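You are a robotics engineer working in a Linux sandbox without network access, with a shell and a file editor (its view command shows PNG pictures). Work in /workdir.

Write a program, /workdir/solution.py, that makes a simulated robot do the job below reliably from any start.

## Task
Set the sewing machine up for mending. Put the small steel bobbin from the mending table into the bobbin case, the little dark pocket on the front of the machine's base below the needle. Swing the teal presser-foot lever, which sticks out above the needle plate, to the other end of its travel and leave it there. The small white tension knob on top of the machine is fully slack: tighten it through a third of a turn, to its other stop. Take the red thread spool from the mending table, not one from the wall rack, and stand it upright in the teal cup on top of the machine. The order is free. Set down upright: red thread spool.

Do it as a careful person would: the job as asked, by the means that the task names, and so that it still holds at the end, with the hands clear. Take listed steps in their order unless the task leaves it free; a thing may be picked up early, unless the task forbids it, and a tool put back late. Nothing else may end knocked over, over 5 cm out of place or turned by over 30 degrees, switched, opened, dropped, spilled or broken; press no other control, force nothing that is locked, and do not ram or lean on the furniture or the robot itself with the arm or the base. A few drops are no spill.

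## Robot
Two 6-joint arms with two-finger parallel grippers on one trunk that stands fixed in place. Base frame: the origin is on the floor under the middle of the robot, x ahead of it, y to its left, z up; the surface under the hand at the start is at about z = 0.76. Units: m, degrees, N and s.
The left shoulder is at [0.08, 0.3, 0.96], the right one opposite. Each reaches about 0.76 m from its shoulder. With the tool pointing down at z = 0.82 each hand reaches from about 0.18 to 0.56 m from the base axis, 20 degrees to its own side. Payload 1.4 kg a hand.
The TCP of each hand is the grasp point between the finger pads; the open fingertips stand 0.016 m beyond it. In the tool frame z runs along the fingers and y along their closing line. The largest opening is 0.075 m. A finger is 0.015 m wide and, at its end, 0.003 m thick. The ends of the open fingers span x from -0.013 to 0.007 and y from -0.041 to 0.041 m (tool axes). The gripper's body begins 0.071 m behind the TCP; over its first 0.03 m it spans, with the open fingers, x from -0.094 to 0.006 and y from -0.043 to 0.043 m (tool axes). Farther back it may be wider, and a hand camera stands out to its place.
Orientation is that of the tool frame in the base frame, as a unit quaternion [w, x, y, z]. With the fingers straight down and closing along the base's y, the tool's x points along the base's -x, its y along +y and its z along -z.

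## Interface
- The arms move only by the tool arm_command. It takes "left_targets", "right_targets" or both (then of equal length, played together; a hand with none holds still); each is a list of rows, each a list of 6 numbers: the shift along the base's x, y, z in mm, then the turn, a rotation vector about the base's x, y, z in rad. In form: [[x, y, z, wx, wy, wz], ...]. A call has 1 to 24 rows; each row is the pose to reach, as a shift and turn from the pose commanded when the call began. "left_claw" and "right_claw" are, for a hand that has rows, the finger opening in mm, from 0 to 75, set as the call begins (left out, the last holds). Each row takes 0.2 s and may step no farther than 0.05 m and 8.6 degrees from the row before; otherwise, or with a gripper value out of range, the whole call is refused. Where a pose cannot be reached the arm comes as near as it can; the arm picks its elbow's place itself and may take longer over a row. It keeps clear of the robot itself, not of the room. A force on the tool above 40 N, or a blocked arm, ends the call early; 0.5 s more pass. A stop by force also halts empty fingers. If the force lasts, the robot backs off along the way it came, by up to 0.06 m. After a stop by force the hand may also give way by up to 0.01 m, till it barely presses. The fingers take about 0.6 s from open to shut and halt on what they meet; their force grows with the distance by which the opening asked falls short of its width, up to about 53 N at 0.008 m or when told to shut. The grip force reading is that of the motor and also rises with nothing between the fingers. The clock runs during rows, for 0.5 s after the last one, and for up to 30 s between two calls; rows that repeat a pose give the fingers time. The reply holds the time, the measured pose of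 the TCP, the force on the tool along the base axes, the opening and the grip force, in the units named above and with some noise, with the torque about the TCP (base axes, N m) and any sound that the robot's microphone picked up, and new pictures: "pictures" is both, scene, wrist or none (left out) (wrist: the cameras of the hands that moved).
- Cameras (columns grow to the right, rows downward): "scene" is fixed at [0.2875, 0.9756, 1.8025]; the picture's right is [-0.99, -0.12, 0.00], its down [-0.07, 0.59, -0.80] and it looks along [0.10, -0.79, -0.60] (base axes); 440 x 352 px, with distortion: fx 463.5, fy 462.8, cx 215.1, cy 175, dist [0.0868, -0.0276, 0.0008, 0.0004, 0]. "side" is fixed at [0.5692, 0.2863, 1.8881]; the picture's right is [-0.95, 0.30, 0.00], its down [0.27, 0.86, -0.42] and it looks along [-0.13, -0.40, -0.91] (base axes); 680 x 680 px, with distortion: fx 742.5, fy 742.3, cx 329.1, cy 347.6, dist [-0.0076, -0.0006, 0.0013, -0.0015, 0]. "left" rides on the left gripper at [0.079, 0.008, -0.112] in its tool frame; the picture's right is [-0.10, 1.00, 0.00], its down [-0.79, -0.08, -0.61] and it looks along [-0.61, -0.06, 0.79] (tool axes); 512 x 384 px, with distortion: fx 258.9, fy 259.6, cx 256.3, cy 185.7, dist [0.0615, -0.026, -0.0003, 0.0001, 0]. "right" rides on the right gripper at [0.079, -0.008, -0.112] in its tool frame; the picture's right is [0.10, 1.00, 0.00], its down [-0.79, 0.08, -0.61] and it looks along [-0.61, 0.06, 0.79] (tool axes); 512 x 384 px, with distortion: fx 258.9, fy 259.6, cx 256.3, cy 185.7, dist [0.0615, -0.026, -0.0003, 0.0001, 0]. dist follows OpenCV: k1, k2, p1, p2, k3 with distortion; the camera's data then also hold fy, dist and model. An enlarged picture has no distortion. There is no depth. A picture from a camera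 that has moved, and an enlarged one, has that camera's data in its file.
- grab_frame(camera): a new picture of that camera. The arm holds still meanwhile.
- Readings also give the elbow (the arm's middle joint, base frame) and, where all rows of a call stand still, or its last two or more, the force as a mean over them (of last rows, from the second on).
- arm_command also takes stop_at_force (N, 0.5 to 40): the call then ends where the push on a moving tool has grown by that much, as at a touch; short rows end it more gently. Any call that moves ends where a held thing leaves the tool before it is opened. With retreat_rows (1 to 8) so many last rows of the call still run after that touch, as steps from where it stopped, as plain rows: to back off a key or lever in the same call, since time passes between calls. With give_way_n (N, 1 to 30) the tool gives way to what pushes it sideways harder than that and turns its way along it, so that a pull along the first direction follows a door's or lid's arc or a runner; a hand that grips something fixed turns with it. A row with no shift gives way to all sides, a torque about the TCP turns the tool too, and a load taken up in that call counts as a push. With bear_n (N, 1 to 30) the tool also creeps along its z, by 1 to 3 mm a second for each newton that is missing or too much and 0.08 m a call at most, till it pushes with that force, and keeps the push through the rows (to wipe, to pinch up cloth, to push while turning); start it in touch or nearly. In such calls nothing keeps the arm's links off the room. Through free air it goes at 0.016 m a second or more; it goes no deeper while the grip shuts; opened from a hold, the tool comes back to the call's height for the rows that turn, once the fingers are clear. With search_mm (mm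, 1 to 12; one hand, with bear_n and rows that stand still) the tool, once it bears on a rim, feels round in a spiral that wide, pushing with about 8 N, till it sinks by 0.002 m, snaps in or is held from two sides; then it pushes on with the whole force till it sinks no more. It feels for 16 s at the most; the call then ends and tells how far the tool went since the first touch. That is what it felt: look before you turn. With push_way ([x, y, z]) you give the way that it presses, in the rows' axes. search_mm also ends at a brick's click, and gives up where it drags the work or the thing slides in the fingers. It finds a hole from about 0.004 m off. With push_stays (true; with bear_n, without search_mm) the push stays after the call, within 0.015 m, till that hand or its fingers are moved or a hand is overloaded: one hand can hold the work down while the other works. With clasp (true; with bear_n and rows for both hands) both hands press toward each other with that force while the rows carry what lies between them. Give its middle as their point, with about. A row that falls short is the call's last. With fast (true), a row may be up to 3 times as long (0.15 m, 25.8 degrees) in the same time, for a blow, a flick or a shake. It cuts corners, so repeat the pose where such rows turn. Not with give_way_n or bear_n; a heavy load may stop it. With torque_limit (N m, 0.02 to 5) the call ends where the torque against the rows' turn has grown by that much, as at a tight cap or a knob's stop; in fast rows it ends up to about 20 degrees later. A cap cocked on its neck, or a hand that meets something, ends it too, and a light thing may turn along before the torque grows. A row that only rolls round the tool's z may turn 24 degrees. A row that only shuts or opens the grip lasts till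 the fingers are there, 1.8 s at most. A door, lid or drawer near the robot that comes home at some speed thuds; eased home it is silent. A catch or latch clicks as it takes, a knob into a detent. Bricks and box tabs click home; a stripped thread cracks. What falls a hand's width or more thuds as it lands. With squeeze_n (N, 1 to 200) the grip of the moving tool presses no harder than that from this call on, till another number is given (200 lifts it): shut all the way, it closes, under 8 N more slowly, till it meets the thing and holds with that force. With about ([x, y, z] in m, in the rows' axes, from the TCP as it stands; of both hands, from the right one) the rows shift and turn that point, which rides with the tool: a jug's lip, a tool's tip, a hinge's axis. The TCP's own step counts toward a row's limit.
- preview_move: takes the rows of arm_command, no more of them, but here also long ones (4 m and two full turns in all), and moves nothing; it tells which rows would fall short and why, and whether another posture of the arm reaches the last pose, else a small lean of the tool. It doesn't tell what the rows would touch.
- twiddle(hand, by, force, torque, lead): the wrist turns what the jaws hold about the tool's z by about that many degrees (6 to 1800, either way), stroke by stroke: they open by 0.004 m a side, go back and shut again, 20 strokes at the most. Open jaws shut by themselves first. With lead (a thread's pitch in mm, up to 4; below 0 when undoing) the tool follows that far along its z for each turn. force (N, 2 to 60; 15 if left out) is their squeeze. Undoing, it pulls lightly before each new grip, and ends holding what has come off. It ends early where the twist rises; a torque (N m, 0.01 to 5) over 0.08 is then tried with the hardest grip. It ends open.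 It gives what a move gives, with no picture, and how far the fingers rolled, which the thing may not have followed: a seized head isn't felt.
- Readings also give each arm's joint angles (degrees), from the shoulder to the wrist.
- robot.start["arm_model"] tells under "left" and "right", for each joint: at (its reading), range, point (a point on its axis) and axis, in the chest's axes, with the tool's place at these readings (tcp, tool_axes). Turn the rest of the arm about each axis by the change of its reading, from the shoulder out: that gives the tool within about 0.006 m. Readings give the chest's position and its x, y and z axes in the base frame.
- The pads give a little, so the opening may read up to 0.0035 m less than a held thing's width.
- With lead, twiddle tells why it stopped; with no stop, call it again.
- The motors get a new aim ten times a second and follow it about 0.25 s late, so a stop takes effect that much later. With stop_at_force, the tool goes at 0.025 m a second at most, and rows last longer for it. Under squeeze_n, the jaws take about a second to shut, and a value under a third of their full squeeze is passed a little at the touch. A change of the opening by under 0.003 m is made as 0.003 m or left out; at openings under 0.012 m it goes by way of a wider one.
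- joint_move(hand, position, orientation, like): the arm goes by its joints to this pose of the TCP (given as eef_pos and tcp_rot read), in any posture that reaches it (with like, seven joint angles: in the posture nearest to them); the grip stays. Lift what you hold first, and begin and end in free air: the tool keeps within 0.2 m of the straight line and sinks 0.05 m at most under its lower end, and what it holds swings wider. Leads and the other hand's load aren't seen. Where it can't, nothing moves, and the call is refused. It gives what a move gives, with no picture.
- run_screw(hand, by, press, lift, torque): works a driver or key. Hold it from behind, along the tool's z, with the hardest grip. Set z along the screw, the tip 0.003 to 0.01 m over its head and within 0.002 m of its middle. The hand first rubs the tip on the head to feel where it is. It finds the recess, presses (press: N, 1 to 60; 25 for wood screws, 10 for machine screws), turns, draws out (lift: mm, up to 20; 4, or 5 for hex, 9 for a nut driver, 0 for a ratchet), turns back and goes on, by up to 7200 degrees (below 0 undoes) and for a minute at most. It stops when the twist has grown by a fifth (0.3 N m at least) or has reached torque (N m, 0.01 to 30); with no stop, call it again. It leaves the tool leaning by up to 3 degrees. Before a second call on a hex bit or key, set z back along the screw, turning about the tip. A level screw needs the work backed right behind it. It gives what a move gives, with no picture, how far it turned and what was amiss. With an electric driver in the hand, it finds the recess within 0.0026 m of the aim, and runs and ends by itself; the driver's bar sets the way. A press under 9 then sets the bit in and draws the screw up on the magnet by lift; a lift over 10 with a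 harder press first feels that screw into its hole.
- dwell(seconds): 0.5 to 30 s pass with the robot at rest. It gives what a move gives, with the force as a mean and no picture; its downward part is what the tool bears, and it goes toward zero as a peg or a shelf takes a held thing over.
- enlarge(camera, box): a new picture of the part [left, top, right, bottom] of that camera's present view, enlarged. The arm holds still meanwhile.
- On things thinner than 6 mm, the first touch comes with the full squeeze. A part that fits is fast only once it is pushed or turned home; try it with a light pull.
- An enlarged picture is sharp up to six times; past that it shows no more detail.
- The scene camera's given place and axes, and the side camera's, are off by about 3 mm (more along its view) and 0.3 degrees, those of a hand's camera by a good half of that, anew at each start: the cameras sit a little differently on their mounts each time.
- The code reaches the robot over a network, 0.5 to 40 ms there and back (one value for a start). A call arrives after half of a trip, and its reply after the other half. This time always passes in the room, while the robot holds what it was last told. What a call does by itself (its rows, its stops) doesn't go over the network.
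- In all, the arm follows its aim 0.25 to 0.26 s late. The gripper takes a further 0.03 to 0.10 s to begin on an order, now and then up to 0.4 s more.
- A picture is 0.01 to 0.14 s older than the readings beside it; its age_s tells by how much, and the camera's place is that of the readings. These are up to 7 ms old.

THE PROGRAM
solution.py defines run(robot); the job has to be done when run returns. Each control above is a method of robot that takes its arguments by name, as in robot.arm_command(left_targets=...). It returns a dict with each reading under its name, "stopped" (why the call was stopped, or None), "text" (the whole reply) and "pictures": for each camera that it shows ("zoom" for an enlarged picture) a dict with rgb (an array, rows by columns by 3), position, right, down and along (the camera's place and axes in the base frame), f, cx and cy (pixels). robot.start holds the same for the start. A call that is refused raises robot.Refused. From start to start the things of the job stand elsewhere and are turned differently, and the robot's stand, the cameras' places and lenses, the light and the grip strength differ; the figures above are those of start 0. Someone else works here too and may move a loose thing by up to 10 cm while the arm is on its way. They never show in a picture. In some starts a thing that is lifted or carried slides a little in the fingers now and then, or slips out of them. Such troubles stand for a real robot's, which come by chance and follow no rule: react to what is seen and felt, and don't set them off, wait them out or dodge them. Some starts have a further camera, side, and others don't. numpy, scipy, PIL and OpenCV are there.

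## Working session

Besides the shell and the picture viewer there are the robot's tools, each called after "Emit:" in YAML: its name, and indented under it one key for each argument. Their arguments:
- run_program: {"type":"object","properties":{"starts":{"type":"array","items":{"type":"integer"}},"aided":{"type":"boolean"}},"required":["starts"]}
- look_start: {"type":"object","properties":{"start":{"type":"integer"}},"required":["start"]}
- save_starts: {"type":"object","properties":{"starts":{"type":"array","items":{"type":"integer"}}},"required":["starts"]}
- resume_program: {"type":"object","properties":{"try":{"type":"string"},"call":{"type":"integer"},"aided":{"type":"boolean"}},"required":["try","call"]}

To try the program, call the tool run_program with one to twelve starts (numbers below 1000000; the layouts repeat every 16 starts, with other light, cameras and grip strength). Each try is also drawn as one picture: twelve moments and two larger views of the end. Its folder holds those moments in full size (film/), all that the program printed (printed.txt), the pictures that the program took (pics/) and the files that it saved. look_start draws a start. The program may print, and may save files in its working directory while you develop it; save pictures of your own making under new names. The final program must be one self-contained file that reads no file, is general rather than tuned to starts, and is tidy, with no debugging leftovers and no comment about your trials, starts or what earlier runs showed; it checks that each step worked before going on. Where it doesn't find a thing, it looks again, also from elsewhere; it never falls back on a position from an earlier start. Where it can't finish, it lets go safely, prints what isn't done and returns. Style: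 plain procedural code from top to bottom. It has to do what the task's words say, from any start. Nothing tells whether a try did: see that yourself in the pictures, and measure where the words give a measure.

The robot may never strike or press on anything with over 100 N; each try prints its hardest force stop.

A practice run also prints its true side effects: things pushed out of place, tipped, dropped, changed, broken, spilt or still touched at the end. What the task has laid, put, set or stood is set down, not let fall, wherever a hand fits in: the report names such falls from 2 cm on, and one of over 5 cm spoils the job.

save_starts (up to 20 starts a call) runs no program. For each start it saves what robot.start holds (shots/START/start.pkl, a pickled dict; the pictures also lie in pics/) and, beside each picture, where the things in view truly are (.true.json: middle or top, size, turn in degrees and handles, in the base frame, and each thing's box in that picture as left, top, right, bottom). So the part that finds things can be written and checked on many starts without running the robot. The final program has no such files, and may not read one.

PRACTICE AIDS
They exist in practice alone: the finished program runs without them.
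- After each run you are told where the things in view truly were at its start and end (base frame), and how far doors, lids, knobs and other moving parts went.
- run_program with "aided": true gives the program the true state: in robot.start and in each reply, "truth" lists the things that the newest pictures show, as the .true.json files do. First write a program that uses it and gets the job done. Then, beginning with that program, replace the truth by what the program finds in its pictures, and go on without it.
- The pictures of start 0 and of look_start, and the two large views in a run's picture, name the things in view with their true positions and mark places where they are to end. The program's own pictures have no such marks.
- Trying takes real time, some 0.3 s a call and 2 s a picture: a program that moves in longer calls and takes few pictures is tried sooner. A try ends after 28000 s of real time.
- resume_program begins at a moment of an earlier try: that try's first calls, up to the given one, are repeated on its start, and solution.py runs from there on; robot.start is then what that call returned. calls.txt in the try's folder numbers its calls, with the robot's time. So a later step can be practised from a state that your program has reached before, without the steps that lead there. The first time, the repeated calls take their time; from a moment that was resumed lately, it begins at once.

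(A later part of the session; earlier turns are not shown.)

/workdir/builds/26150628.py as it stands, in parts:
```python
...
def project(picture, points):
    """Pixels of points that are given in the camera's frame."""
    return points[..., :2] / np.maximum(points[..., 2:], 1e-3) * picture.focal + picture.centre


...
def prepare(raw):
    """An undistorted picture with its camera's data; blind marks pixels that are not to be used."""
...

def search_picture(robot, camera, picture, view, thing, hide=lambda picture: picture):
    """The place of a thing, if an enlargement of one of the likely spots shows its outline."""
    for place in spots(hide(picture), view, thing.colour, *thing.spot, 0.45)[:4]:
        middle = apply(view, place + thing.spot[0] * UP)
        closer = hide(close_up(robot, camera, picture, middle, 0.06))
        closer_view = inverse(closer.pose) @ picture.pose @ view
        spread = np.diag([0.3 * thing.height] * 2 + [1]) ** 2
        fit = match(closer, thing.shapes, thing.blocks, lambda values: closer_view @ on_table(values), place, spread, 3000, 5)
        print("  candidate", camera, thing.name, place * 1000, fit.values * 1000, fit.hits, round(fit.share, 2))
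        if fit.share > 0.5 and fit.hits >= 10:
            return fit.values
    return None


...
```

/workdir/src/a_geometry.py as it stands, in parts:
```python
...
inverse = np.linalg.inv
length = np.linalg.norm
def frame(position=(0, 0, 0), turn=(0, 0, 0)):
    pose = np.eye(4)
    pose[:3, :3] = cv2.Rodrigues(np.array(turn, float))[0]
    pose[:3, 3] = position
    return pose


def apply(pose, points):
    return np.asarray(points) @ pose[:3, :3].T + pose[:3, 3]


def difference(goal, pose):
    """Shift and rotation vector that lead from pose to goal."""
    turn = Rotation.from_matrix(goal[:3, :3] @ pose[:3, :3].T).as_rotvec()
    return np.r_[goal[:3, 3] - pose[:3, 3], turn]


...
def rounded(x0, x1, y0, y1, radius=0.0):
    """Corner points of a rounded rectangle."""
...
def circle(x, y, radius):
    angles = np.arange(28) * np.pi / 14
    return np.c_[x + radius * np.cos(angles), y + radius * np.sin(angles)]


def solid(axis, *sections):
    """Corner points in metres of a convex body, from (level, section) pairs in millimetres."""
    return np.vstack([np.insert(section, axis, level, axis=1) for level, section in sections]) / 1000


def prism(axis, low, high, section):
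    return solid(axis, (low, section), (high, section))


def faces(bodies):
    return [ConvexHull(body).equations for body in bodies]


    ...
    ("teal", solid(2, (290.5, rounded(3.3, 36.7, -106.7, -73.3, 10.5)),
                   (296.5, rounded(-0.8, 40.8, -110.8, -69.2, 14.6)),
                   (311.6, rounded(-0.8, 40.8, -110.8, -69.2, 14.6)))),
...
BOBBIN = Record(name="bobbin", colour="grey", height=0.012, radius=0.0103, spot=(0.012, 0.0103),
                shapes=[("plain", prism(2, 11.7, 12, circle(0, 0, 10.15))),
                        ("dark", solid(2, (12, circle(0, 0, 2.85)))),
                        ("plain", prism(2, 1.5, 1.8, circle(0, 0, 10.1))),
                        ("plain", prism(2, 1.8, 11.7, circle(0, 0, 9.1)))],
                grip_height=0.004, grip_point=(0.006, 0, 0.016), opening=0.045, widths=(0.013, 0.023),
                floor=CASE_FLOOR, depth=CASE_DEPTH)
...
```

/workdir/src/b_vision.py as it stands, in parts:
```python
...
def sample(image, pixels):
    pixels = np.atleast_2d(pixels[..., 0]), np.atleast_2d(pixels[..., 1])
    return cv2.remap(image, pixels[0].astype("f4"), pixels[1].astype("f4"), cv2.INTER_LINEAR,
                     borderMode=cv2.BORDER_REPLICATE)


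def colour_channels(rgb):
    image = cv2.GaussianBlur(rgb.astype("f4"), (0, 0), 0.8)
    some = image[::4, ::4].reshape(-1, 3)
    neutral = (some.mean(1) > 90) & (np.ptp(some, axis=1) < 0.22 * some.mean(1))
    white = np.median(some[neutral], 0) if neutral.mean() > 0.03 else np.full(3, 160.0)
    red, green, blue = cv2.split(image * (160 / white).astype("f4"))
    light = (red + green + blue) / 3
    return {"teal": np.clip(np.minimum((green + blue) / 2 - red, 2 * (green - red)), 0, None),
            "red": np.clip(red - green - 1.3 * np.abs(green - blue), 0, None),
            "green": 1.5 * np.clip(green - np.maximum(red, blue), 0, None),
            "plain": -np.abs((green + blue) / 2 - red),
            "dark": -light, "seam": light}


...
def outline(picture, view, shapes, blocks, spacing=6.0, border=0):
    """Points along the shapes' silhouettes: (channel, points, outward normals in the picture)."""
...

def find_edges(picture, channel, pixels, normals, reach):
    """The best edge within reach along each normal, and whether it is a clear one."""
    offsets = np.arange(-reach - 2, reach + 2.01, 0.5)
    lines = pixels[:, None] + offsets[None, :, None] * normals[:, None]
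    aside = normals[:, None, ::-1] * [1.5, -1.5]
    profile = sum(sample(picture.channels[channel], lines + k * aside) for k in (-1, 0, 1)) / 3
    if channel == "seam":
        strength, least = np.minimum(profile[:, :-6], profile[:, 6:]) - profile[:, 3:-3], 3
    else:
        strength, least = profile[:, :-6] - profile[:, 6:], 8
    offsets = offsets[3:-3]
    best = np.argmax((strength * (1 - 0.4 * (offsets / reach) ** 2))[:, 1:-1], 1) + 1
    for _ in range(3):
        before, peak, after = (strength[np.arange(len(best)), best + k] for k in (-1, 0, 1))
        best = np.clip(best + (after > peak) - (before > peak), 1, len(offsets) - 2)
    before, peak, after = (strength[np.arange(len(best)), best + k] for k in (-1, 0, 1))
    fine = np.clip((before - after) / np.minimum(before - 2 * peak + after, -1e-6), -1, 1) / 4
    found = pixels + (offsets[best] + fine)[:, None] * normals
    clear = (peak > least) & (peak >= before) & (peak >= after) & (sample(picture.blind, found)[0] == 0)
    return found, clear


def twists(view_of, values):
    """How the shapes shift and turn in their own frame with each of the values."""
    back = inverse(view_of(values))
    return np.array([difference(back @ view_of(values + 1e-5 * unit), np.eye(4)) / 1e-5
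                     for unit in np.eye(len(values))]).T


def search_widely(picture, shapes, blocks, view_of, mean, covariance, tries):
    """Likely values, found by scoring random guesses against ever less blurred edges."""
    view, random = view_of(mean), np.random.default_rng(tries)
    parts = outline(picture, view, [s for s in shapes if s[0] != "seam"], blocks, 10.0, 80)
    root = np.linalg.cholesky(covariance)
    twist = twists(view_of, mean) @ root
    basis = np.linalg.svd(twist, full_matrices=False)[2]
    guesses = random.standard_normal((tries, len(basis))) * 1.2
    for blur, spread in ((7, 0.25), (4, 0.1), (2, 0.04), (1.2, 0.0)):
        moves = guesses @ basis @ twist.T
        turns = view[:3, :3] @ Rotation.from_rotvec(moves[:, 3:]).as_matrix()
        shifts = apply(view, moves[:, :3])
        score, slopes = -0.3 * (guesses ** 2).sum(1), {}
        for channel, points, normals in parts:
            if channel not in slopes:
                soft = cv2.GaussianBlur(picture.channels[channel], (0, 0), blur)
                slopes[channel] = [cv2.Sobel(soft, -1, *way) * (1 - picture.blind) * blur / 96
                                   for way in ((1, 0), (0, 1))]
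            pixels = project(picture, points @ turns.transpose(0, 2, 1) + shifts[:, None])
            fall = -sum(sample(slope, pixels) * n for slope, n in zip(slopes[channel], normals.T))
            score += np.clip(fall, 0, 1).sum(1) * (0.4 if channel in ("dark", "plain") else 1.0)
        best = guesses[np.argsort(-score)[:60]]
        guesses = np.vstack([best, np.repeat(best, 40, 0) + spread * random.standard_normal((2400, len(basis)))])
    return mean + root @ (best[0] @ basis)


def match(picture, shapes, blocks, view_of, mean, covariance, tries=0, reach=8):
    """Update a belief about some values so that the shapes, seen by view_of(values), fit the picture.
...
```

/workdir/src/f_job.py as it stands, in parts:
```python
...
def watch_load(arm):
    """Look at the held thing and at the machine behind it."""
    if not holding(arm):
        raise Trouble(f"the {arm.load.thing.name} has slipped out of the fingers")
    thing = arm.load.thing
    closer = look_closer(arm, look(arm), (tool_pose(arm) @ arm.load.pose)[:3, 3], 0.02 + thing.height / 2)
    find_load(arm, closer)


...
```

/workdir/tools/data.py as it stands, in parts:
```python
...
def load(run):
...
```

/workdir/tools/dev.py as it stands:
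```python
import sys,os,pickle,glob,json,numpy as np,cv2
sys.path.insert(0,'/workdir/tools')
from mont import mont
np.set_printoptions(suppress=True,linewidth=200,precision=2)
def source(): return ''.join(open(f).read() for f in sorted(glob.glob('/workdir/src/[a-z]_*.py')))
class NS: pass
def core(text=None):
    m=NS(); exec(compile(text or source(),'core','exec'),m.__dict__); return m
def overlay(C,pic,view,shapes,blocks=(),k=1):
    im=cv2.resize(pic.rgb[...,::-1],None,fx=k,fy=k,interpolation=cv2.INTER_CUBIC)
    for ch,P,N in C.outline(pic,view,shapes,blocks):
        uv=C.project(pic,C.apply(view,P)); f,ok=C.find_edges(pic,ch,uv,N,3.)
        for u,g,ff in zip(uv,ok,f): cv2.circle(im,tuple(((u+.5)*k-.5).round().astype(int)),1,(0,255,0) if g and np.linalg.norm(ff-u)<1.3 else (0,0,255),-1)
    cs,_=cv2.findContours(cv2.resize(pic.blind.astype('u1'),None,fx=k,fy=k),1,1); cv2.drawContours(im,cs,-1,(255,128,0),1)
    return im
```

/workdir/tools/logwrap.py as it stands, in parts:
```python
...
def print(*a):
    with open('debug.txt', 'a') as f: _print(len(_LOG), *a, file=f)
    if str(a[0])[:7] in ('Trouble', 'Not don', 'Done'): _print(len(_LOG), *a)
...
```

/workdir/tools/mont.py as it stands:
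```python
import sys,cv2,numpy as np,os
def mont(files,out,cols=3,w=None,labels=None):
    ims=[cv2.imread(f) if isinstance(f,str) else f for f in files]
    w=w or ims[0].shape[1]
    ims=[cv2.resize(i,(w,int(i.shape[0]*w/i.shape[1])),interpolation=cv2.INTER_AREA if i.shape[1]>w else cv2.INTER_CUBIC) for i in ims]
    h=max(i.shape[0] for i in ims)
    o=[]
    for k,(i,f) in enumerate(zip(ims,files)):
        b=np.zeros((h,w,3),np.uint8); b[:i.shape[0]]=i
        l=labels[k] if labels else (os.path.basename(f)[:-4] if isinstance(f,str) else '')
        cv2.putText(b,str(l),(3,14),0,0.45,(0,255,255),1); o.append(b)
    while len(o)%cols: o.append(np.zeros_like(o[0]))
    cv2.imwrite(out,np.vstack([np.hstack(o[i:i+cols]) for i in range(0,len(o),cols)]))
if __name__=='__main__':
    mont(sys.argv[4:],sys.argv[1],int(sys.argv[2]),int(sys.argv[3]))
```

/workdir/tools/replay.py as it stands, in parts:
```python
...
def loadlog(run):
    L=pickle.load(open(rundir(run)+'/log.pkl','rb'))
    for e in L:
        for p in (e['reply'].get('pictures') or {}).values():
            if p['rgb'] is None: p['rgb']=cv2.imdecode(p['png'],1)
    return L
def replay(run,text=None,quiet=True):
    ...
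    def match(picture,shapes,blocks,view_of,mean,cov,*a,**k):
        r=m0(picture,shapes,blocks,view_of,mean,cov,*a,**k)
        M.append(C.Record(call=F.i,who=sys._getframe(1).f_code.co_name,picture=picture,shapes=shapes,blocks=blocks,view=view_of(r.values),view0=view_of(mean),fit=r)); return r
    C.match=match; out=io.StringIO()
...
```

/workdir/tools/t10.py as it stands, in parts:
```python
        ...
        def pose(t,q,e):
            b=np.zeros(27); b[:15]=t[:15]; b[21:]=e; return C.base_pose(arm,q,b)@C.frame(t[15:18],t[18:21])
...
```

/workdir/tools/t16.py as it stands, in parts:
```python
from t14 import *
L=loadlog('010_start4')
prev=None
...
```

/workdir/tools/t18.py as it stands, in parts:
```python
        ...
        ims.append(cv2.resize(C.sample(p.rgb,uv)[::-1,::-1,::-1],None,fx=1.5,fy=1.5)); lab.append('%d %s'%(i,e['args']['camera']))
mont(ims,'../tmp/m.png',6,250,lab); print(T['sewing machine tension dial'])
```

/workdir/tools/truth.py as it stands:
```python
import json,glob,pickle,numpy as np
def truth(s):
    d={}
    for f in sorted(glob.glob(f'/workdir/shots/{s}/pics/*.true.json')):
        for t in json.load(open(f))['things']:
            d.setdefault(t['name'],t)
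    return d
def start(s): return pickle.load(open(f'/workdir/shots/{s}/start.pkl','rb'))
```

```bash
cd /workdir/tools && cat > t15.py <<'EOF'
from replay import *
ims=[];lab=[]
for run,who,calls in(('013_start5','track',[64]),('013_start5','find_load',[161,166,178]),('013_start8','find_load',[148,161]),('013_start15','track',[147])):
    C,L,M=replay(run)
    for c in calls:
        m=min((m for m in M if m.who==who),key=lambda m:abs(m.call-c))
        ims.append(overlay(C,m.picture,m.view,m.shapes,m.blocks)[::-1,::-1].copy()); lab.append('%s %d'%(run,m.call))
    if who=='find_load':
        z=[i for i,e in enumerate(L) if e['name']=='enlarge']
        ims.append(L[z[-1]]['reply']['pictures']['zoom']['rgb'][::-1,::-1,::-1].copy()); lab.append('end')
mont(ims,'../tmp/m.png',3,480,lab)
EOF
python3 t15.py
```

```text
(no output)
```

View /workdir/tmp/m.png

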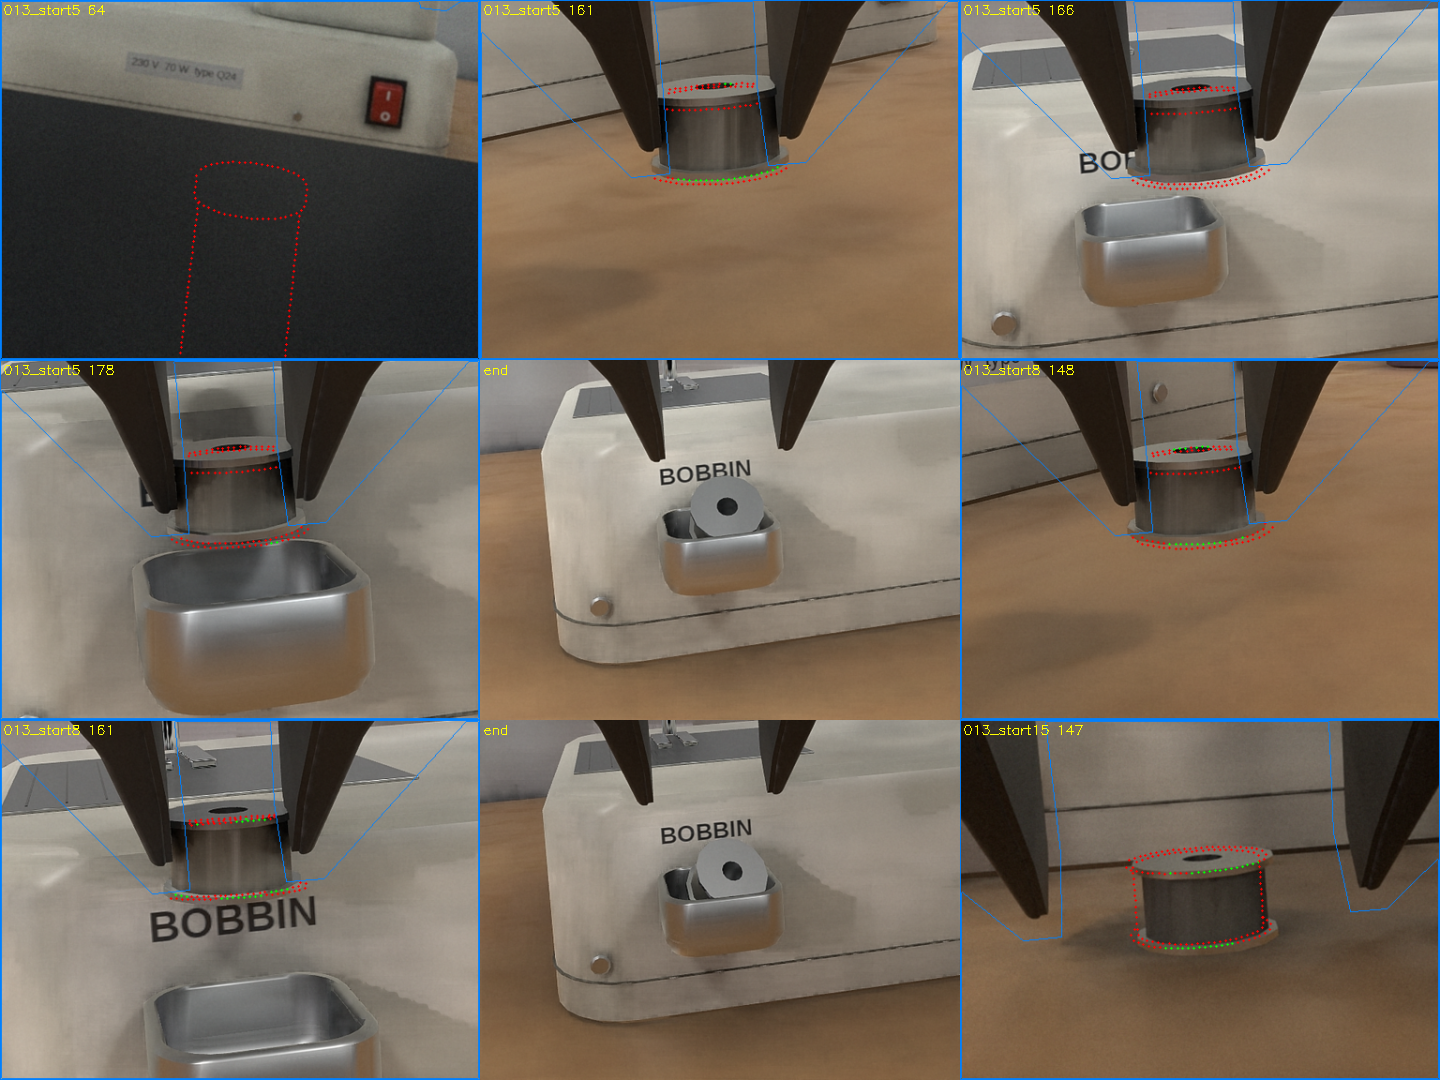

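```bash
cd /workdir/tools && cat > t19.py <<'EOF'
from replay import *
C=core()
def trace(run,name,a,b,side):
    L=loadlog(run); O=np.array({t['name']:t for t in L[0]['reply']['truth']}['sewing machine tension dial']['pivot'])-C.KNOB
    for i,e in enumerate(L):
        if a<=i<=b:
            T={t['name']:t for t in e['reply'].get('truth',[])}; t=T.get(name); r=e['reply']
            print(i,e['name'],t and ((np.array(t['centre'])-O)*1000,t.get('tilt'),t.get('yaw'),t['size']),r.get(side+'_finger_gap'),r.get(side+'_grasp_force'),r.get(side+'_force'),r.get('stopped'))
if __name__=='__main__':
    trace(sys.argv[1],{'b':'wound bobbin','s':'red thread spool'}[sys.argv[2]],int(sys.argv[3]),int(sys.argv[4]),sys.argv[5])
EOF
python3 t19.py 013_start5 b 184 193 left; python3 t19.py 013_start8 b 167 174 left
cat > t20.py <<'EOF'
from dev import *
from truth import *
C=core(); ims=[]
for s in range(16):
    S=start(s); T=truth(s); print(s,S['chest position'],T['wound bobbin']['size'],T['red thread spool']['size'],np.round(S['pictures']['scene']['position'],2),np.round(S['pictures']['side']['position'],2) if 'side' in S['pictures'] else None)
EOF
python3 t20.py
```

```text
184 arm_command (array([-103.,  146.,   58.]), 1, -124.0, [0.021, 0.018, 0.012]) 0.0171 25.7 [0.6, -1.0, -2.5] None
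185 grab_frame (array([-103.,  146.,   58.]), 1, -124.0, [0.021, 0.018, 0.012]) None None None None
186 arm_command (array([-102.,  144.,   52.]), 0, -124.0, [0.021, 0.018, 0.012]) 0.0171 25.8 [-0.5, 0.6, 1.4] None
187 grab_frame (array([-102.,  144.,   52.]), 0, -124.0, [0.021, 0.018, 0.012]) None None None None
188 arm_command (array([-102.,  143.,   45.]), 42, -119.0, [0.021, 0.018, 0.012]) 0.0229 0.0 [-0.9, -0.4, 0.9] None
189 arm_command (array([-102.,  143.,   45.]), 42, -119.0, [0.021, 0.018, 0.012]) 0.0229 0.1 [1.4, -1.0, -2.4] None
190 arm_command (array([-102.,  143.,   45.]), 42, -119.0, [0.021, 0.018, 0.012]) 0.0229 0.0 [3.4, -1.6, -0.2] None
191 grab_frame (array([-102.,  143.,   45.]), 42, -119.0, [0.021, 0.018, 0.012]) None None None None
192 enlarge (array([-102.,  143.,   45.]), 42, -119.0, [0.021, 0.018, 0.012]) None None None None
193 arm_command (array([-102.,  143.,   45.]), 42, -119.0, [0.021, 0.018, 0.012]) 0.0229 0.1 [-0.2, -0.5, -3.2] None
167 grab_frame (array([-102.,  147.,   58.]), 0, -128.0, [0.021, 0.018, 0.012]) None None None None
168 arm_command (array([-102.,  146.,   52.]), 0, -128.0, [0.021, 0.018, 0.012]) 0.0168 29.1 [0.4, 0.3, 2.1] None
169 grab_frame (array([-102.,  146.,   52.]), 0, -128.0, [0.021, 0.018, 0.012]) None None None None
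170 arm_command (array([-102.,  143.,   45.]), 49, -120.0, [0.021, 0.018, 0.012]) 0.023 0.1 [-1.6, 0.5, 1.5] None
171 arm_command (array([-102.,  143.,   45.]), 49, -120.0, [0.021, 0.018, 0.012]) 0.023 0.0 [1.4, 1.4, 0.3] None
172 arm_command (array([-102.,  143.,   45.]), 49, -120.0, [0.021, 0.018, 0.012]) 0.023 0.1 [3.7, -2.0, -1.1] None
173 grab_frame (array([-102.,  143.,   45.]), 49, -120.0, [0.021, 0.018, 0.012]) None None None None
174 enlarge (array([-102.,  143.,   45.]), 49, -120.0, [0.021, 0.018, 0.012]) None None None None
0 [0.0, -0.0, 0.9601] [0.021, 0.018, 0.012] [0.03, 0.03, 0.055] [0.29 0.98 1.8 ] [0.57 0.29 1.89]
1 [0.0001, -0.0, 0.9601] [0.021, 0.018, 0.012] [0.03, 0.03, 0.055] [ 0.66 -0.65  1.6 ] [0.36 0.34 1.87]
2 [-0.0001, -0.0001, 0.96] [0.021, 0.018, 0.012] [0.03, 0.03, 0.055] [0.49 0.72 2.05] [ 0.68 -0.13  1.89]
3 [-0.0, -0.0001, 0.9599] [0.021, 0.018, 0.012] [0.03, 0.03, 0.055] [ 0.64 -0.48  1.71] [0.68 0.42 2.15]
4 [0.0002, 0.0, 0.9601] [0.021, 0.018, 0.012] [0.03, 0.03, 0.055] [0.46 0.13 1.92] [0.06 0.73 1.94]
5 [-0.0002, 0.0001, 0.9602] [0.021, 0.018, 0.012] [0.03, 0.03, 0.055] [0.55 0.21 1.88] [ 0.55 -0.46  1.76]
6 [-0.0, 0.0002, 0.9599] [0.021, 0.018, 0.012] [0.03, 0.03, 0.055] [ 0.66 -0.57  1.64] [0.57 0.19 1.88]
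7 [-0.0001, -0.0, 0.96] [0.021, 0.018, 0.012] [0.03, 0.03, 0.055] [0.35 0.51 1.75] [ 0.62 -0.29  2.21]
8 [-0.0001, 0.0001, 0.9602] [0.021, 0.018, 0.012] [0.03, 0.03, 0.055] [0.38 0.59 1.67] [ 0.47 -0.28  1.86]
9 [0.0001, 0.0002, 0.96] [0.021, 0.018, 0.012] [0.03, 0.03, 0.055] [0.55 0.5  1.74] [ 0.24 -0.26  1.84]
10 [0.0001, -0.0, 0.9599] [0.021, 0.018, 0.012] [0.03, 0.03, 0.055] [ 0.11 -0.39  1.74] [0.65 0.21 1.88]
11 [-0.0001, -0.0002, 0.9601] [0.021, 0.018, 0.012] [0.03, 0.03, 0.055] [0.05 0.38 1.74] [ 0.38 -0.24  1.87]
12 [0.0, 0.0002, 0.96] [0.021, 0.018, 0.012] [0.03, 0.03, 0.055] [0.18 0.43 1.74] [ 0.31 -0.25  1.86]
13 [0.0, 0.0001, 0.9602] [0.021, 0.018, 0.012] [0.03, 0.03, 0.055] [ 0.6  -0.15  1.89] [0.34 0.31 2.22]
14 [0.0, 0.0, 0.9599] [0.021, 0.018, 0.012] [0.03, 0.03, 0.055] [ 0.65 -0.61  1.61] [ 0.36 -0.02  1.92]
15 [-0.0002, 0.0001, 0.9599] [0.021, 0.018, 0.012] [0.03, 0.03, 0.055] [ 0.17 -0.43  1.72] [0.63 0.25 1.88]
```

```bash
cd /workdir/tools && cat > t21.py <<'EOF'
from dev import *
from truth import *
C=core(); ims=[]
for s,cam in((0,'scene'),(1,'scene'),(4,'side'),(11,'scene')):
    p=C.prepare(start(s)['pictures'][cam]); im=cv2.resize(p.rgb[...,::-1],None,fx=700/p.rgb.shape[1],fy=700/p.rgb.shape[1]); k=700/p.rgb.shape[1]
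    box=C.prism(2,780,860,C.rounded(-120,130,-500,500)) ; uv=C.project(p,C.apply(C.inverse(p.pose),box))*k
    for a,b in[(0,1),(1,2),(2,3),(3,0),(4,5),(5,6),(6,7),(7,4),(0,4),(1,5),(2,6),(3,7)]: cv2.line(im,tuple(uv[a].astype(int)),tuple(uv[b].astype(int)),(0,255,255),1)
    ims.append(np.clip((im/255)**0.7*255,0,255).astype('u1')[:560])
mont(ims,'../tmp/m.png',2,700)
EOF
python3 t21.py
```

```text
(no output)
```

View /workdir/tmp/m.png

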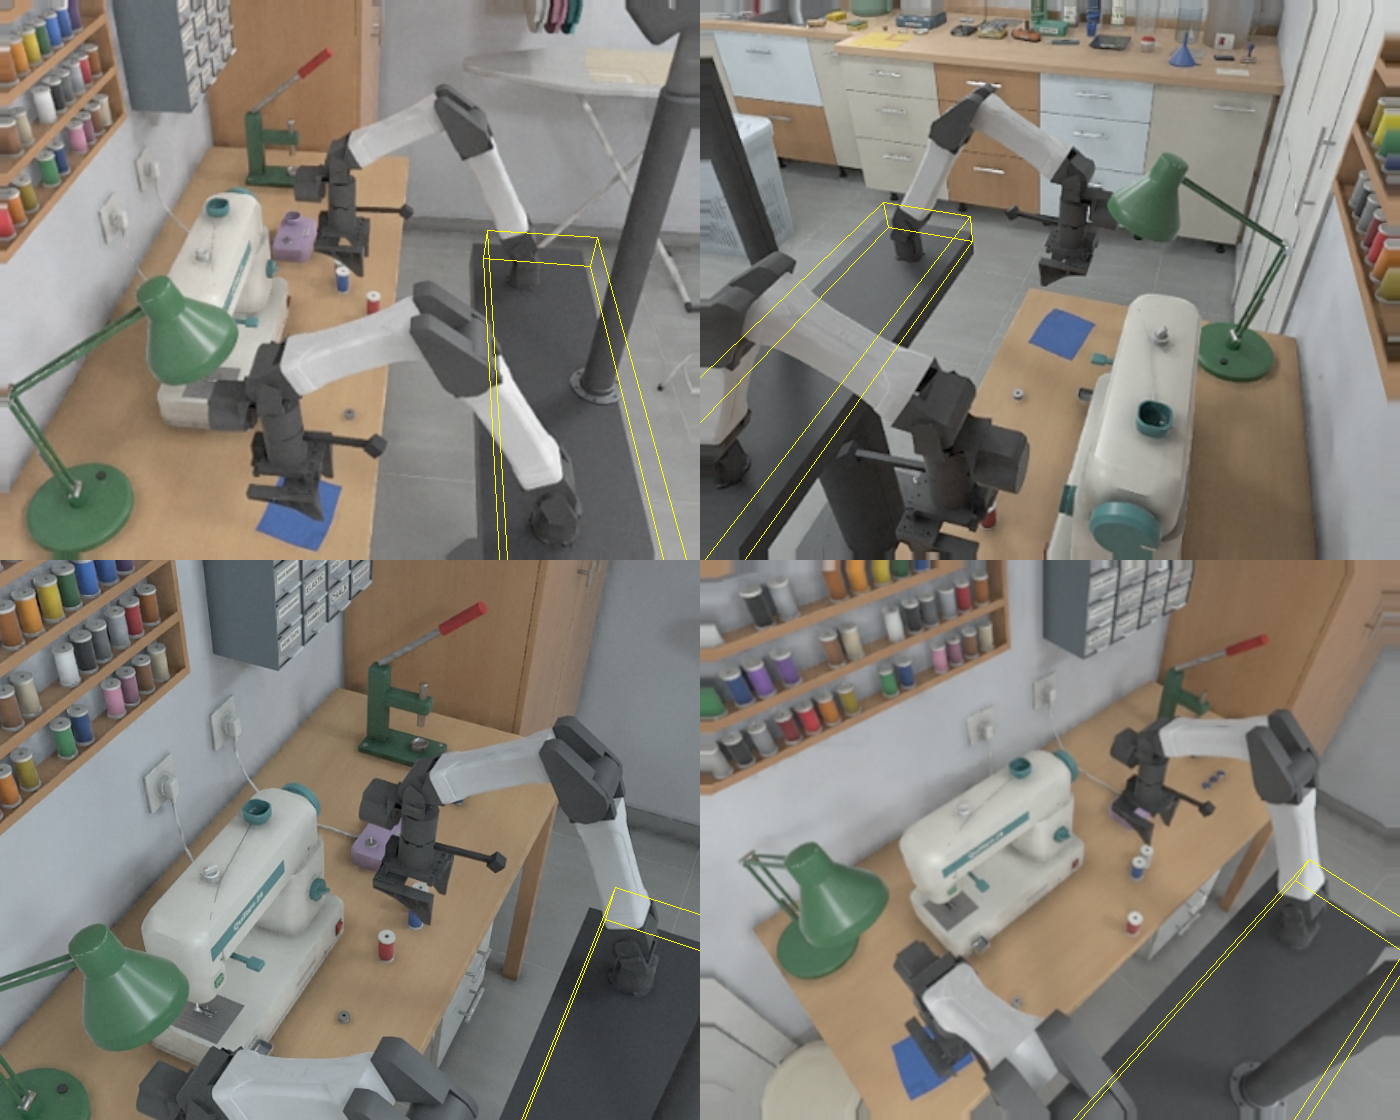

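```bash
cd /workdir/tools && cat > t21.py <<'EOF'
from dev import *
from truth import *
C=core(); A=[];b=[]
for s,cam,pts in((0,'scene',[(471,256),(477,555)]),(4,'side',[(590,910-560),(523,1115-560)]),(11,'scene',[(1270-700,880-560),(1102-700,1073-560)]),(1,'scene',[(972-700,243),(850-700,410)])):
    p=C.prepare(start(s)['pictures'][cam]); k=700/p.rgb.shape[1]
    for uv in pts:
        d=p.pose[:3,:3]@np.r_[((np.array(uv)+.5)/k-.5-p.centre)/p.focal,1]; o=p.pose[:3,3]
        print(s,[ (o+d*(z-o[2])/d[2]).round(3) for z in(0.853,)])
        n=np.array([d[2],-d[0]]); n/=np.linalg.norm(n); A.append(n); b.append(n@o[[0,2]])
print(np.linalg.lstsq(np.array(A),np.array(b),rcond=None)[0].round(3).tolist())
EOF
python3 t21.py; sed -n 1,25p ../runs/013_start5/calls.txt | cut -c1-160 | tail -3; python3 - <<'EOF'
import sys; sys.path.insert(0,'/workdir/tools')
from replay import *
L=loadlog('013_start5')
for i in (61,62,63,75,76,79,82): 
    r=L[i]['reply']; print(i,L[i]['name'],r.get('right_eef_pos'),r.get('right_joint angles'),r.get('right_force'),[l for l in r['text'].split('\n') if ':' not in l[:28]][:3], [p['position'] for p in r['pictures'].values()])
EOF
```

```text
0 [array([ 0.17, -0.4 ,  0.85])]
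0 [array([0.17, 0.35, 0.85])]
4 [array([ 0.16, -0.43,  0.85])]
4 [array([0.13, 0.01, 0.85])]
11 [array([ 0.16, -0.4 ,  0.85])]
11 [array([0.15, 0.16, 0.85])]
1 [array([0.18, 0.39, 0.85])]
1 [array([ 0.17, -0.14,  0.85])]
[0.157, 0.82]
23 31.1 s grab_frame
24 32.6 s arm_command
25 36.4 s arm_command
61 grab_frame None None None ['taken'] [array([0.55, 0.21, 1.88])]
62 arm_command [0.2156, -0.0917, 0.8937] [81.0, -9.8, 0.0, 145.9, 28.0, 149.2, 74.1] [-1.5, 5.4, 1.1] ["right joints allow a turn about the tool's z of: [40.0, -100.0]"] []
63 grab_frame None None None ['taken'] [array([ 0.08, -0.1 ,  0.88])]
75 grab_frame None None None ['taken'] [array([0.55, 0.21, 1.88])]
76 arm_command [0.2997, -0.1646, 0.8899] [3.5, 2.9, 0.0, 133.8, 45.3, 31.0, -102.6] [-2.9, 1.7, 0.1] ["right joints allow a turn about the tool's z of: [240.0, -10.0]"] []
79 arm_command [0.2976, -0.1395, 0.8413] [9.1, 8.9, 0.0, 142.1, 21.1, 30.4, -91.2] [-0.4, -2.0, 1.9] ["right joints allow a turn about the tool's z of: [220.0, -20.0]"] []
82 arm_command [0.2932, -0.1045, 0.8105] [17.0, 15.2, 0.0, 147.2, -2.9, 31.8, -76.4] [-0.8, -0.8, 1.8] ["right joints allow a turn about the tool's z of: [210.0, -40.0]"] []
```

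```bash
cd /workdir && grep "load fit" runs/013_start5/debug.txt | head -6;  grep -v "load fit" runs/013_start8/debug.txt | sed -n '1,32p' | cut -c1-130; cat runs/013_start3/debug.txt | cut -c1-130
```

```text
92     load fit [ 0.1 -0.3  0.2 -0.1  0.4  0. ] 76 0.99 0.5
97     load fit [-0.   0.5 -0.5 -0.1 -0.6  0. ] 52 0.68 0.7
101     load fit [-0.3  0.1  0.3 -0.2  0.1 -0. ] 47 0.61 0.4
105     load fit [ 0.1 -0.1 -0.2 -0.  -0.   0. ] 47 0.61 0.2
109     load fit [ 0.   0.2  0.3  0.  -0.   0. ] 54 0.7 0.3
162     load fit [-0.  -0.   0.4 -0.  -0.3 -0. ] 22 0.23 0.3
14 knob right 84 45 -25
29   miss [-0.9  0.4  0.9]
30   gap 0.0236 stroke 70
36   pointer side 84.83536 [0.5 1.7] -13.840134518825494
47   miss [ 0.3 -1.3  0.6]
48   gap 0.0236 stroke 58.159865481174506
54   pointer side 83.57159 [0.5 1.6] -60.34714729948607
57 spool 16.411847743627057 60
61   candidate right red spool [-174. -150.    0.] [-165.5 -151.6    0. ] 116 0.94
63   yaw 15.41966136208881 (0.022500000000000003, np.float64(0.030014424085000806), np.float64(-9.58033863791119))
66   track red spool [-166.4 -151.4] 71 0.76 0.5 True
69   track red spool [-166.5 -151.4] 138 0.83 1.4 True
72   track red spool [-166.3 -151.5] 125 0.78 1.9 True
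75   settle 0.9916181426328032
76   gap 0.0281
77    gripped foot [-186.   -59.8 -294. ] est-true [ 1.   1.2 -0.5] tilt 0 1 gap 0.0281
81    lifted foot [-186.1  -60.1 -274.4] est-true [0.1 0.8 0.1] tilt 1 1 gap 0.0281
86    near foot [-190.4  -12.7   41.5] est-true [-1.2 -1.5 -1. ] tilt 1 1 gap 0.0281
90    near foot [-46.6 -13.   46.7] est-true [-1.6  0.3  0.2] tilt 1 1 gap 0.0281
94    high foot [ 0.1  0.5 43.3] est-true [-0.9  0.6 -0.2] tilt 0 0 gap 0.0281
98    hover foot [ 1.7 -0.4 23.7] est-true [-0.9 -0.1  0.2] tilt 1 2 gap 0.0281
99    settled foot [ 1.7 -0.4 23.7] est-true [-0.9 -0.1  0.2] tilt 1 2 gap 0.0281
101    entry foot [ 0.6 -0.7 22.9] est-true [-1.3  0.4  0.4] tilt 0 1 gap 0.0281
103    down foot [-1.2  0.4  0.3] est-true [-1.   1.5 -0.2] tilt 0 1 gap 0.0281
104   opened 0.053
115   lever [ 1.  -0.  -0.3  0.1] 19 0.58
117   behind [-0.3  0.4  0.2 -1.1 -0.3  0. ] [ 2.4  0.6 -1.7]
120   lever [34.7  0.   0.3 -0.2] 40 0.89
127   candidate left bobbin [-206.   16.    0.] [-202.    12.9   -0. ] 68 0.65
129   yaw -44.86762754357021 (0.025, np.float64(0.07869833083445685), np.float64(-44.86762754357021))
132   track bobbin [-201.9   11.7] 113 0.66 0.3 True
135   track bobbin [-201.8   11.7] 113 0.64 0.9 True
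14 knob left 84 30 -35
25   miss [ 0.5 -0.4 -0.5]
26   gap 0.0238 stroke 65
32   pointer side 88.05711 [0.5 1.7] -2.1584570822909086
41   miss [ 0.4  0.2 -0.1]
42   gap 0.0238 stroke 65
48   pointer side 87.56125 [0.5 1.6] -59.43226727331853
59   miss [ 0.9 -0.   0.4]
60   gap 0.0238 stroke 12.56773272668147
66   pointer side 89.03084 [0.5 1.6] -59.63247942539951
69 spool 19.265630190519424 72
73   candidate right red spool [-178. -134.    0.] [-169.3 -133.4   -0. ] 119 0.97
75   yaw 22.002732615616388 (0.0235, np.float64(0.02839385124961413), np.float64(7.002732615616388))
78   track red spool [-170.6 -134.1] 69 0.73 0.6 True
81   track red spool [-170.4 -134. ] 134 0.81 1.9 True
84   track red spool [-170.3 -133.9] 105 0.66 2.4 True
84   settle 0.9155483736216706
85   gap 0.0285
```

```bash
cd /workdir/tools && cat > t22.py <<'EOF'
from replay import *
ims=[];lab=[]
for run in('010_start4','012_start13','013_start5','013_start8','013_start15'):
    C,L,M=replay(run)
    ms=[m for m in M if m.who=='track' and m.shapes is C.BOBBIN.shapes][:3]
    for m in (ms[0],ms[2]):
        c=C.project(m.picture,C.apply(m.view,np.array([0,0,0.006]))); f=m.picture.focal[0]/C.apply(m.view,np.array([0,0,0.006]))[2]
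        k=14000/f; A=np.array([[-k,0,190+k*c[0]],[0,-k,140+k*c[1]]])
        im=cv2.warpAffine(m.picture.rgb[...,::-1],A,(380,280),flags=cv2.INTER_CUBIC)
        for z,r in((12,10.3),(0,10.3)):
            for p in C.project(m.picture,C.apply(m.view,C.solid(2,(z,C.circle(0,0,r))))): cv2.circle(im,tuple((A@np.r_[p,1]).round().astype(int)),1,(0,255,0),-1)
        ims.append(im); lab.append(run)
mont(ims[::2]+ims[1::2],'../tmp/m.png',5,380,lab[::2]*2)
EOF
python3 t22.py
```

```text
(no output)
```

View /workdir/tmp/m.png

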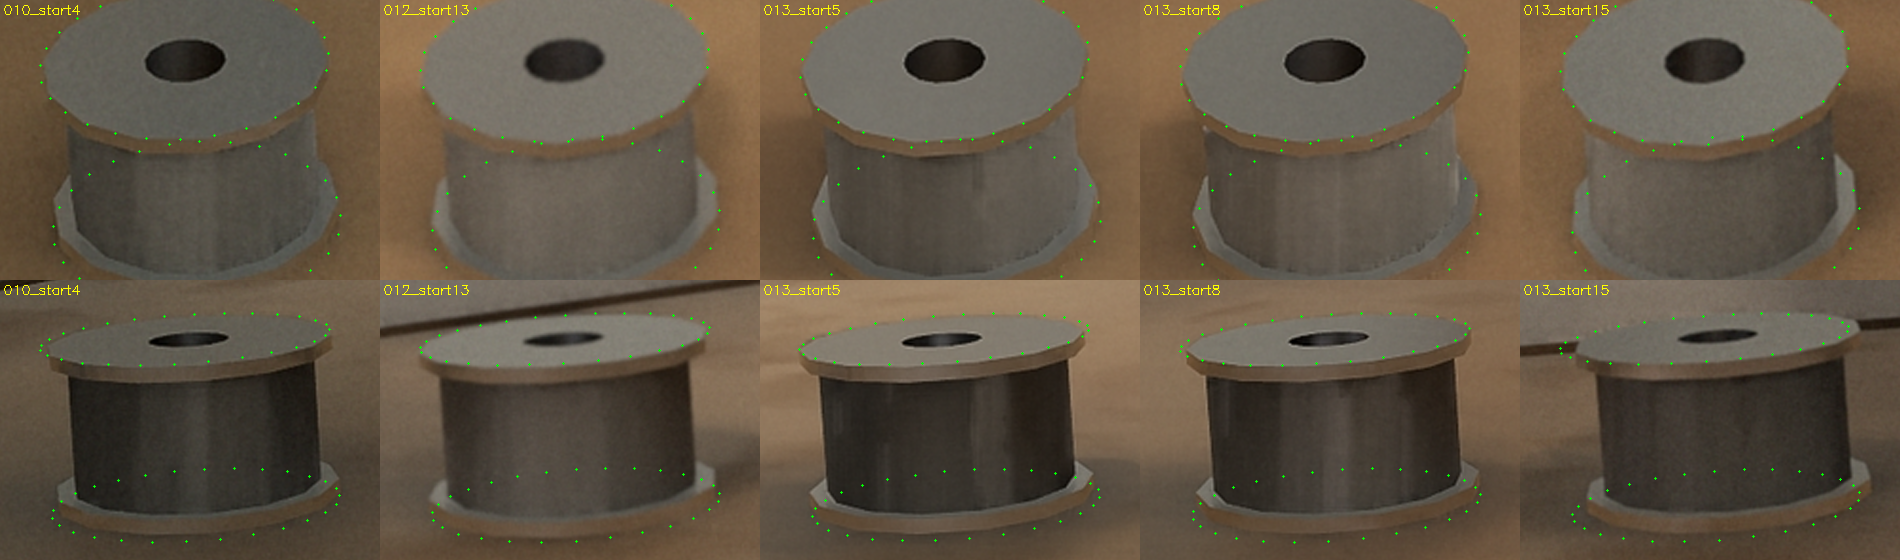

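```bash
cd /workdir && python3 - <<'EOF'
p='src/b_vision.py'; s=open(p).read()
s=s.replace('''    red, green, blue = cv2.split(image * (160 / white).astype("f4"))
''','''    red, green, blue = cv2.split(image * (160 / white).astype("f4"))
''')
s=s.replace('''            "dark": -light, "seam": light}''','''            "dark": -light, "seam": light, "any": cv2.merge([light, red - blue])}''')
s=s.replace('''    else:
        strength, least = profile[:, :-6] - profile[:, 6:], 8
''','''    else:
        strength, least = contrast(profile[:, :-6] - profile[:, 6:]), 8
''')
s=s.replace('''def find_edges(''','''def contrast(fall):
    """A channel's fall across an edge; a channel of two layers counts a change either way."""
    return length(fall, axis=2) if fall.ndim == 3 else fall


def find_edges(''')
s=s.replace('''                slopes[channel] = [cv2.Sobel(soft, -1, *way) * (1 - picture.blind) * blur / 96
                                   for way in ((1, 0), (0, 1))]
''','''                slopes[channel] = [cv2.Sobel(soft, -1, *way) * blur / 96 for way in ((1, 0), (0, 1))]
''')
s=s.replace('''            fall = -sum(sample(slope, pixels) * n for slope, n in zip(slopes[channel], normals.T))
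            score += np.clip(fall, 0, 1).sum(1) * (0.4 if channel in ("dark", "plain") else 1.0)
''','''            fall = -sum(np.einsum("gp...,p->gp...", sample(slope, pixels), n) for slope, n in zip(slopes[channel], normals.T))
            seen = np.clip(contrast(fall), 0, 1) * (1 - sample(picture.blind, pixels))
            score += seen.sum(1) * (1.0 if channel in ("teal", "red", "green") else 0.4)
''')
open(p,'w').write(s)
p='src/a_geometry.py'; s=open(p).read()
a=s.index('                shapes=[("plain", prism(2, 11.7'); b=s.index('                grip_height=0.004')
s=s[:a]+'''                shapes=[("any", prism(2, 11, 12, circle(0, 0, 10.15))),
                        ("any", prism(2, 1.6, 11, circle(0, 0, 9.0))),
                        ("any", prism(2, 0.6, 1.6, circle(0, 0, 10.15))),
                        ("dark", prism(2, 11.95, 12, circle(0, 0, 2.85)))],
'''+s[b:]
s=s.replace("rounded(-0.8, 40.8, -110.8, -69.2, 14.6)","rounded(-0.55, 40.55, -110.55, -69.45, 14.4)")
open(p,'w').write(s)
p='tools/replay.py'; s=open(p).read()
s=s.replace("view0=view_of(mean),fit=r)","view0=view_of(mean),fit=r,mean=mean,cov=cov,a=a,views=(view_of(r.values),C.twists(view_of,r.values)))")
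open(p,'w').write(s)
EOF
cd tools; cat > t23.py <<'EOF'
from replay import *
N=core(); data=[]
for run in('010_start4','012_start13','013_start5','013_start8','013_start15'):
    C,L,M=replay(run)
    O=np.array({t['name']:t for t in L[0]['reply']['truth']}['sewing machine tension dial']['pivot'])-C.KNOB
    for m in [m for m in M if m.shapes is C.BOBBIN.shapes and m.who!='search_picture'][:13]:
        if data and data[-1][1]==m.call and data[-1][0]==run: continue
        p=m.picture; p.channels=N.colour_channels(p.rgb)
        data.append((run,m.call,m.who,p,m.view if m.who=='track' else m.view0))
pickle.dump([(a,b,c,dict(vars(p)),v) for a,b,c,p,v in data],open('../tmp/bob.pkl','wb'))
EOF
python3 t23.py >/dev/null; cat > t24.py <<'EOF'
from dev import *
C=core(); D=pickle.load(open('../tmp/bob.pkl','rb'))
def bobbin(p): return [("any",C.prism(2,p[0],12,C.circle(0,0,p[1]))),("any",C.prism(2,p[2],p[0],C.circle(0,0,p[3]))),("any",C.prism(2,p[4],p[2],C.circle(0,0,p[1]))),("dark",C.prism(2,11.95,12,C.circle(0,0,p[5])))]
p=np.array([11,10.15,1.6,9.0,.6,2.85]); n=len(p); D=[(a,b,c,C.Record(**q),v) for a,b,c,q,v in D]; ims=[];lab=[]
views=[]
for run,call,who,pic,v in D:
    sh=bobbin(p); bl=C.faces(b for _,b in sh[:3])
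    f=C.match(pic,sh,bl,lambda x:v@C.frame(x[:3],x[3:]),np.zeros(6),np.diag([.002,.002,.002,.03,.05,.03])**2,3000,6); views.append(v@C.frame(f.values[:3],f.values[3:]))
    print(run,call,who,(f.values*[1000,1000,1000,57,57,57]).round(1),f.hits,round(f.share,2))
    if who!='track' or call in(148,147): ims.append(overlay(C,pic,views[-1],sh,bl)[::-1,::-1][30:250,130:390].copy()); lab.append('%s %d'%(run[4:],call))
mont(ims[:18],'../tmp/m.png',6,300,lab)
off=np.zeros((len(D),6)); p0=p.copy()
for reach in(4,3,3):
    rows=[];rhs=[]
    for i,(d,v) in enumerate(zip(D,views)):
        pic=d[3]; sh=bobbin(p); bl=C.faces(b for _,b in sh[:3]); v=v@C.frame(off[i,:3]/1000,off[i,3:]/100)
        for k,s in enumerate(sh):
            for ch,Q,Nn in C.outline(pic,v,[s],bl):
                uv=C.project(pic,C.apply(v,Q)); f,ok=C.find_edges(pic,ch,uv,Nn,reach); r=((f-uv)*Nn).sum(1); w=ok/(1+(3*r/reach)**2)
                W=np.linalg.pinv(np.c_[s[1],np.ones(len(s[1]))]); J=np.zeros((len(Q),n+6*len(D)))
                for a in range(n):
                    dd=(bobbin(p+np.eye(n)[a]*.01)[k][1]-s[1]); dQ=np.c_[Q,np.ones(len(Q))]@W@dd
                    J[:,a]=((C.project(pic,C.apply(v,Q+dQ))-uv)*Nn).sum(1)/.01
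                for a in range(6):
                    e=np.eye(6)[a]*.01; J[:,n+6*i+a]=((C.project(pic,C.apply(v@C.frame(e[:3]/1000,e[3:]/100),Q))-uv)*Nn).sum(1)/.01
                rows.append(J*w[:,None]); rhs.append(r*w)
    tot=np.array([C.difference(C.inverse(d[4])@v,np.eye(4))*[1000,1000,1000,100,100,100] for d,v in zip(D,views)])+off
    pr=np.r_[[.5]*n,np.concatenate([[1.5 if d[2]=='track' else .3]*3+[1 if d[2]=='track' else .3]*3 for d in D])]; A=np.vstack(rows+[np.diag(pr)]); b=np.concatenate(rhs+[-pr*np.r_[p-p0,tot.ravel()]])
    x=np.linalg.lstsq(A,b,rcond=None)[0]; p=p+x[:n]; off+=x[n:].reshape(-1,6)
print(p)
EOF
python3 t24.py
```

```text
010_start4 82 track [ 1.  -1.3 -0.7  1.6  1.7  0.1] 109 0.77
010_start4 85 track [ 0.8 -1.  -0.5 -0.1 -0.6  0. ] 125 0.82
010_start4 88 track [ 0.8 -1.1 -0.4 -0.1 -0.5  0. ] 144 0.98
012_start13 74 track [ 1.  -0.4 -0.4  1.   1.9 -0. ] 113 0.78
012_start13 77 track [ 0.8 -0.3  0.1  0.9  2.  -0. ] 114 0.75
012_start13 80 track [ 0.1  0.1 -0.1 -0.2 -0.9 -0.1] 133 0.89
012_start13 89 find_load [-0.3  0.4  0.7  0.  -0.5 -0. ] 98 0.85
012_start13 94 find_load [-0.6  0.6  1.   0.3 -0.4  0. ] 86 0.77
012_start13 98 find_load [-0.8  0.7  0.7  0.  -0.4 -0. ] 97 0.84
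012_start13 102 find_load [-0.6  0.5  0.8  0.2 -0.6  0. ] 96 0.84
012_start13 106 find_load [-1.1  0.6  0.8  0.  -0.6  0. ] 103 0.9
013_start5 144 track [ 0.9 -0.9 -0.5  1.5  1.9 -0.1] 112 0.79
013_start5 147 track [ 0.9 -0.7 -0.4 -0.1 -0.4 -0. ] 124 0.83
013_start5 150 track [ 1.2 -0.8 -0.4 -0.2 -0.4 -0.1] 144 0.99
013_start5 161 find_load [ 1.6 -0.1  1.5 -0.3 -0.3 -0. ] 87 0.99
013_start5 166 find_load [ 1.6  0.5  1.4 -0.3 -0.3 -0. ] 87 0.98
013_start5 170 find_load [ 1.   0.5  1.5 -0.4 -0.3  0. ] 73 0.82
013_start5 174 find_load [ 0.5  0.3  1.4 -0.5 -0.3  0. ] 80 0.9
013_start5 178 find_load [ 1.5  0.4  1.3 -0.3 -0.3 -0. ] 89 0.99
013_start8 131 track [ 0.4 -0.4 -0.3 -0.1 -0.4  0. ] 119 0.82
013_start8 134 track [ 0.8 -0.7 -0.4 -0.1 -0.4  0. ] 133 0.88
013_start8 137 track [ 0.9 -1.3 -0.4 -0.1 -0.4  0.1] 144 0.99
013_start8 148 find_load [1.6 0.5 1.1 0.2 0.1 0. ] 89 0.99
013_start8 153 find_load [ 1.  -2.1 -0.6  0.4  1.8 -0. ] 87 0.68
013_start8 157 find_load [ 0.8  2.9 -0.8 -0.2  1.4  0. ] 93 0.72
013_start8 161 find_load [ 0.7 -0.2 -0.7 -0.1  1.6 -0. ] 93 0.79
013_start8 165 find_load [ 0.7 -2.2 -0.6  0.3  1.7  0. ] 95 0.74
013_start15 141 track [ 1.5  0.1 -0.6  0.2  2.2 -0. ] 116 0.78
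013_start15 144 track [ 1.5 -0.2 -0.1  0.   2.3  0.1] 114 0.75
013_start15 147 track [ 0.6 -1.  -0.1 -0.  -0.7 -0. ] 146 0.99
013_start15 157 track [ 1.2  0.1 -0.4  0.2  2.1  0. ] 118 0.8
013_start15 160 track [ 1.  -0.1 -0.1  0.   2.3  0.1] 113 0.75
013_start15 163 track [ 0.2 -0.8 -0.1  0.  -0.6 -0. ] 149 0.99
013_start15 173 track [ 1.3  0.  -0.5  0.2  2.1  0. ] 113 0.77
013_start15 176 track [ 1.  -0.1 -0.1  0.1  2.4  0. ] 110 0.74
013_start15 179 track [ 0.2 -0.9 -0.1 -0.  -0.7  0. ] 147 0.99
013_start15 189 track [ 1.   0.1 -0.3  0.1  2.1 -0.1] 117 0.79
013_start15 192 track [ 0.7  0.  -0.  -0.   2.4 -0. ] 116 0.76
013_start15 195 track [ 0.4 -0.7 -0.1  0.  -0.6  0. ] 146 0.99
013_start15 207 track [ 1.3  0.1 -0.5  0.2  2.1 -0. ] 116 0.78
[10.99 10.    1.71  8.9   0.66  2.7 ]
```

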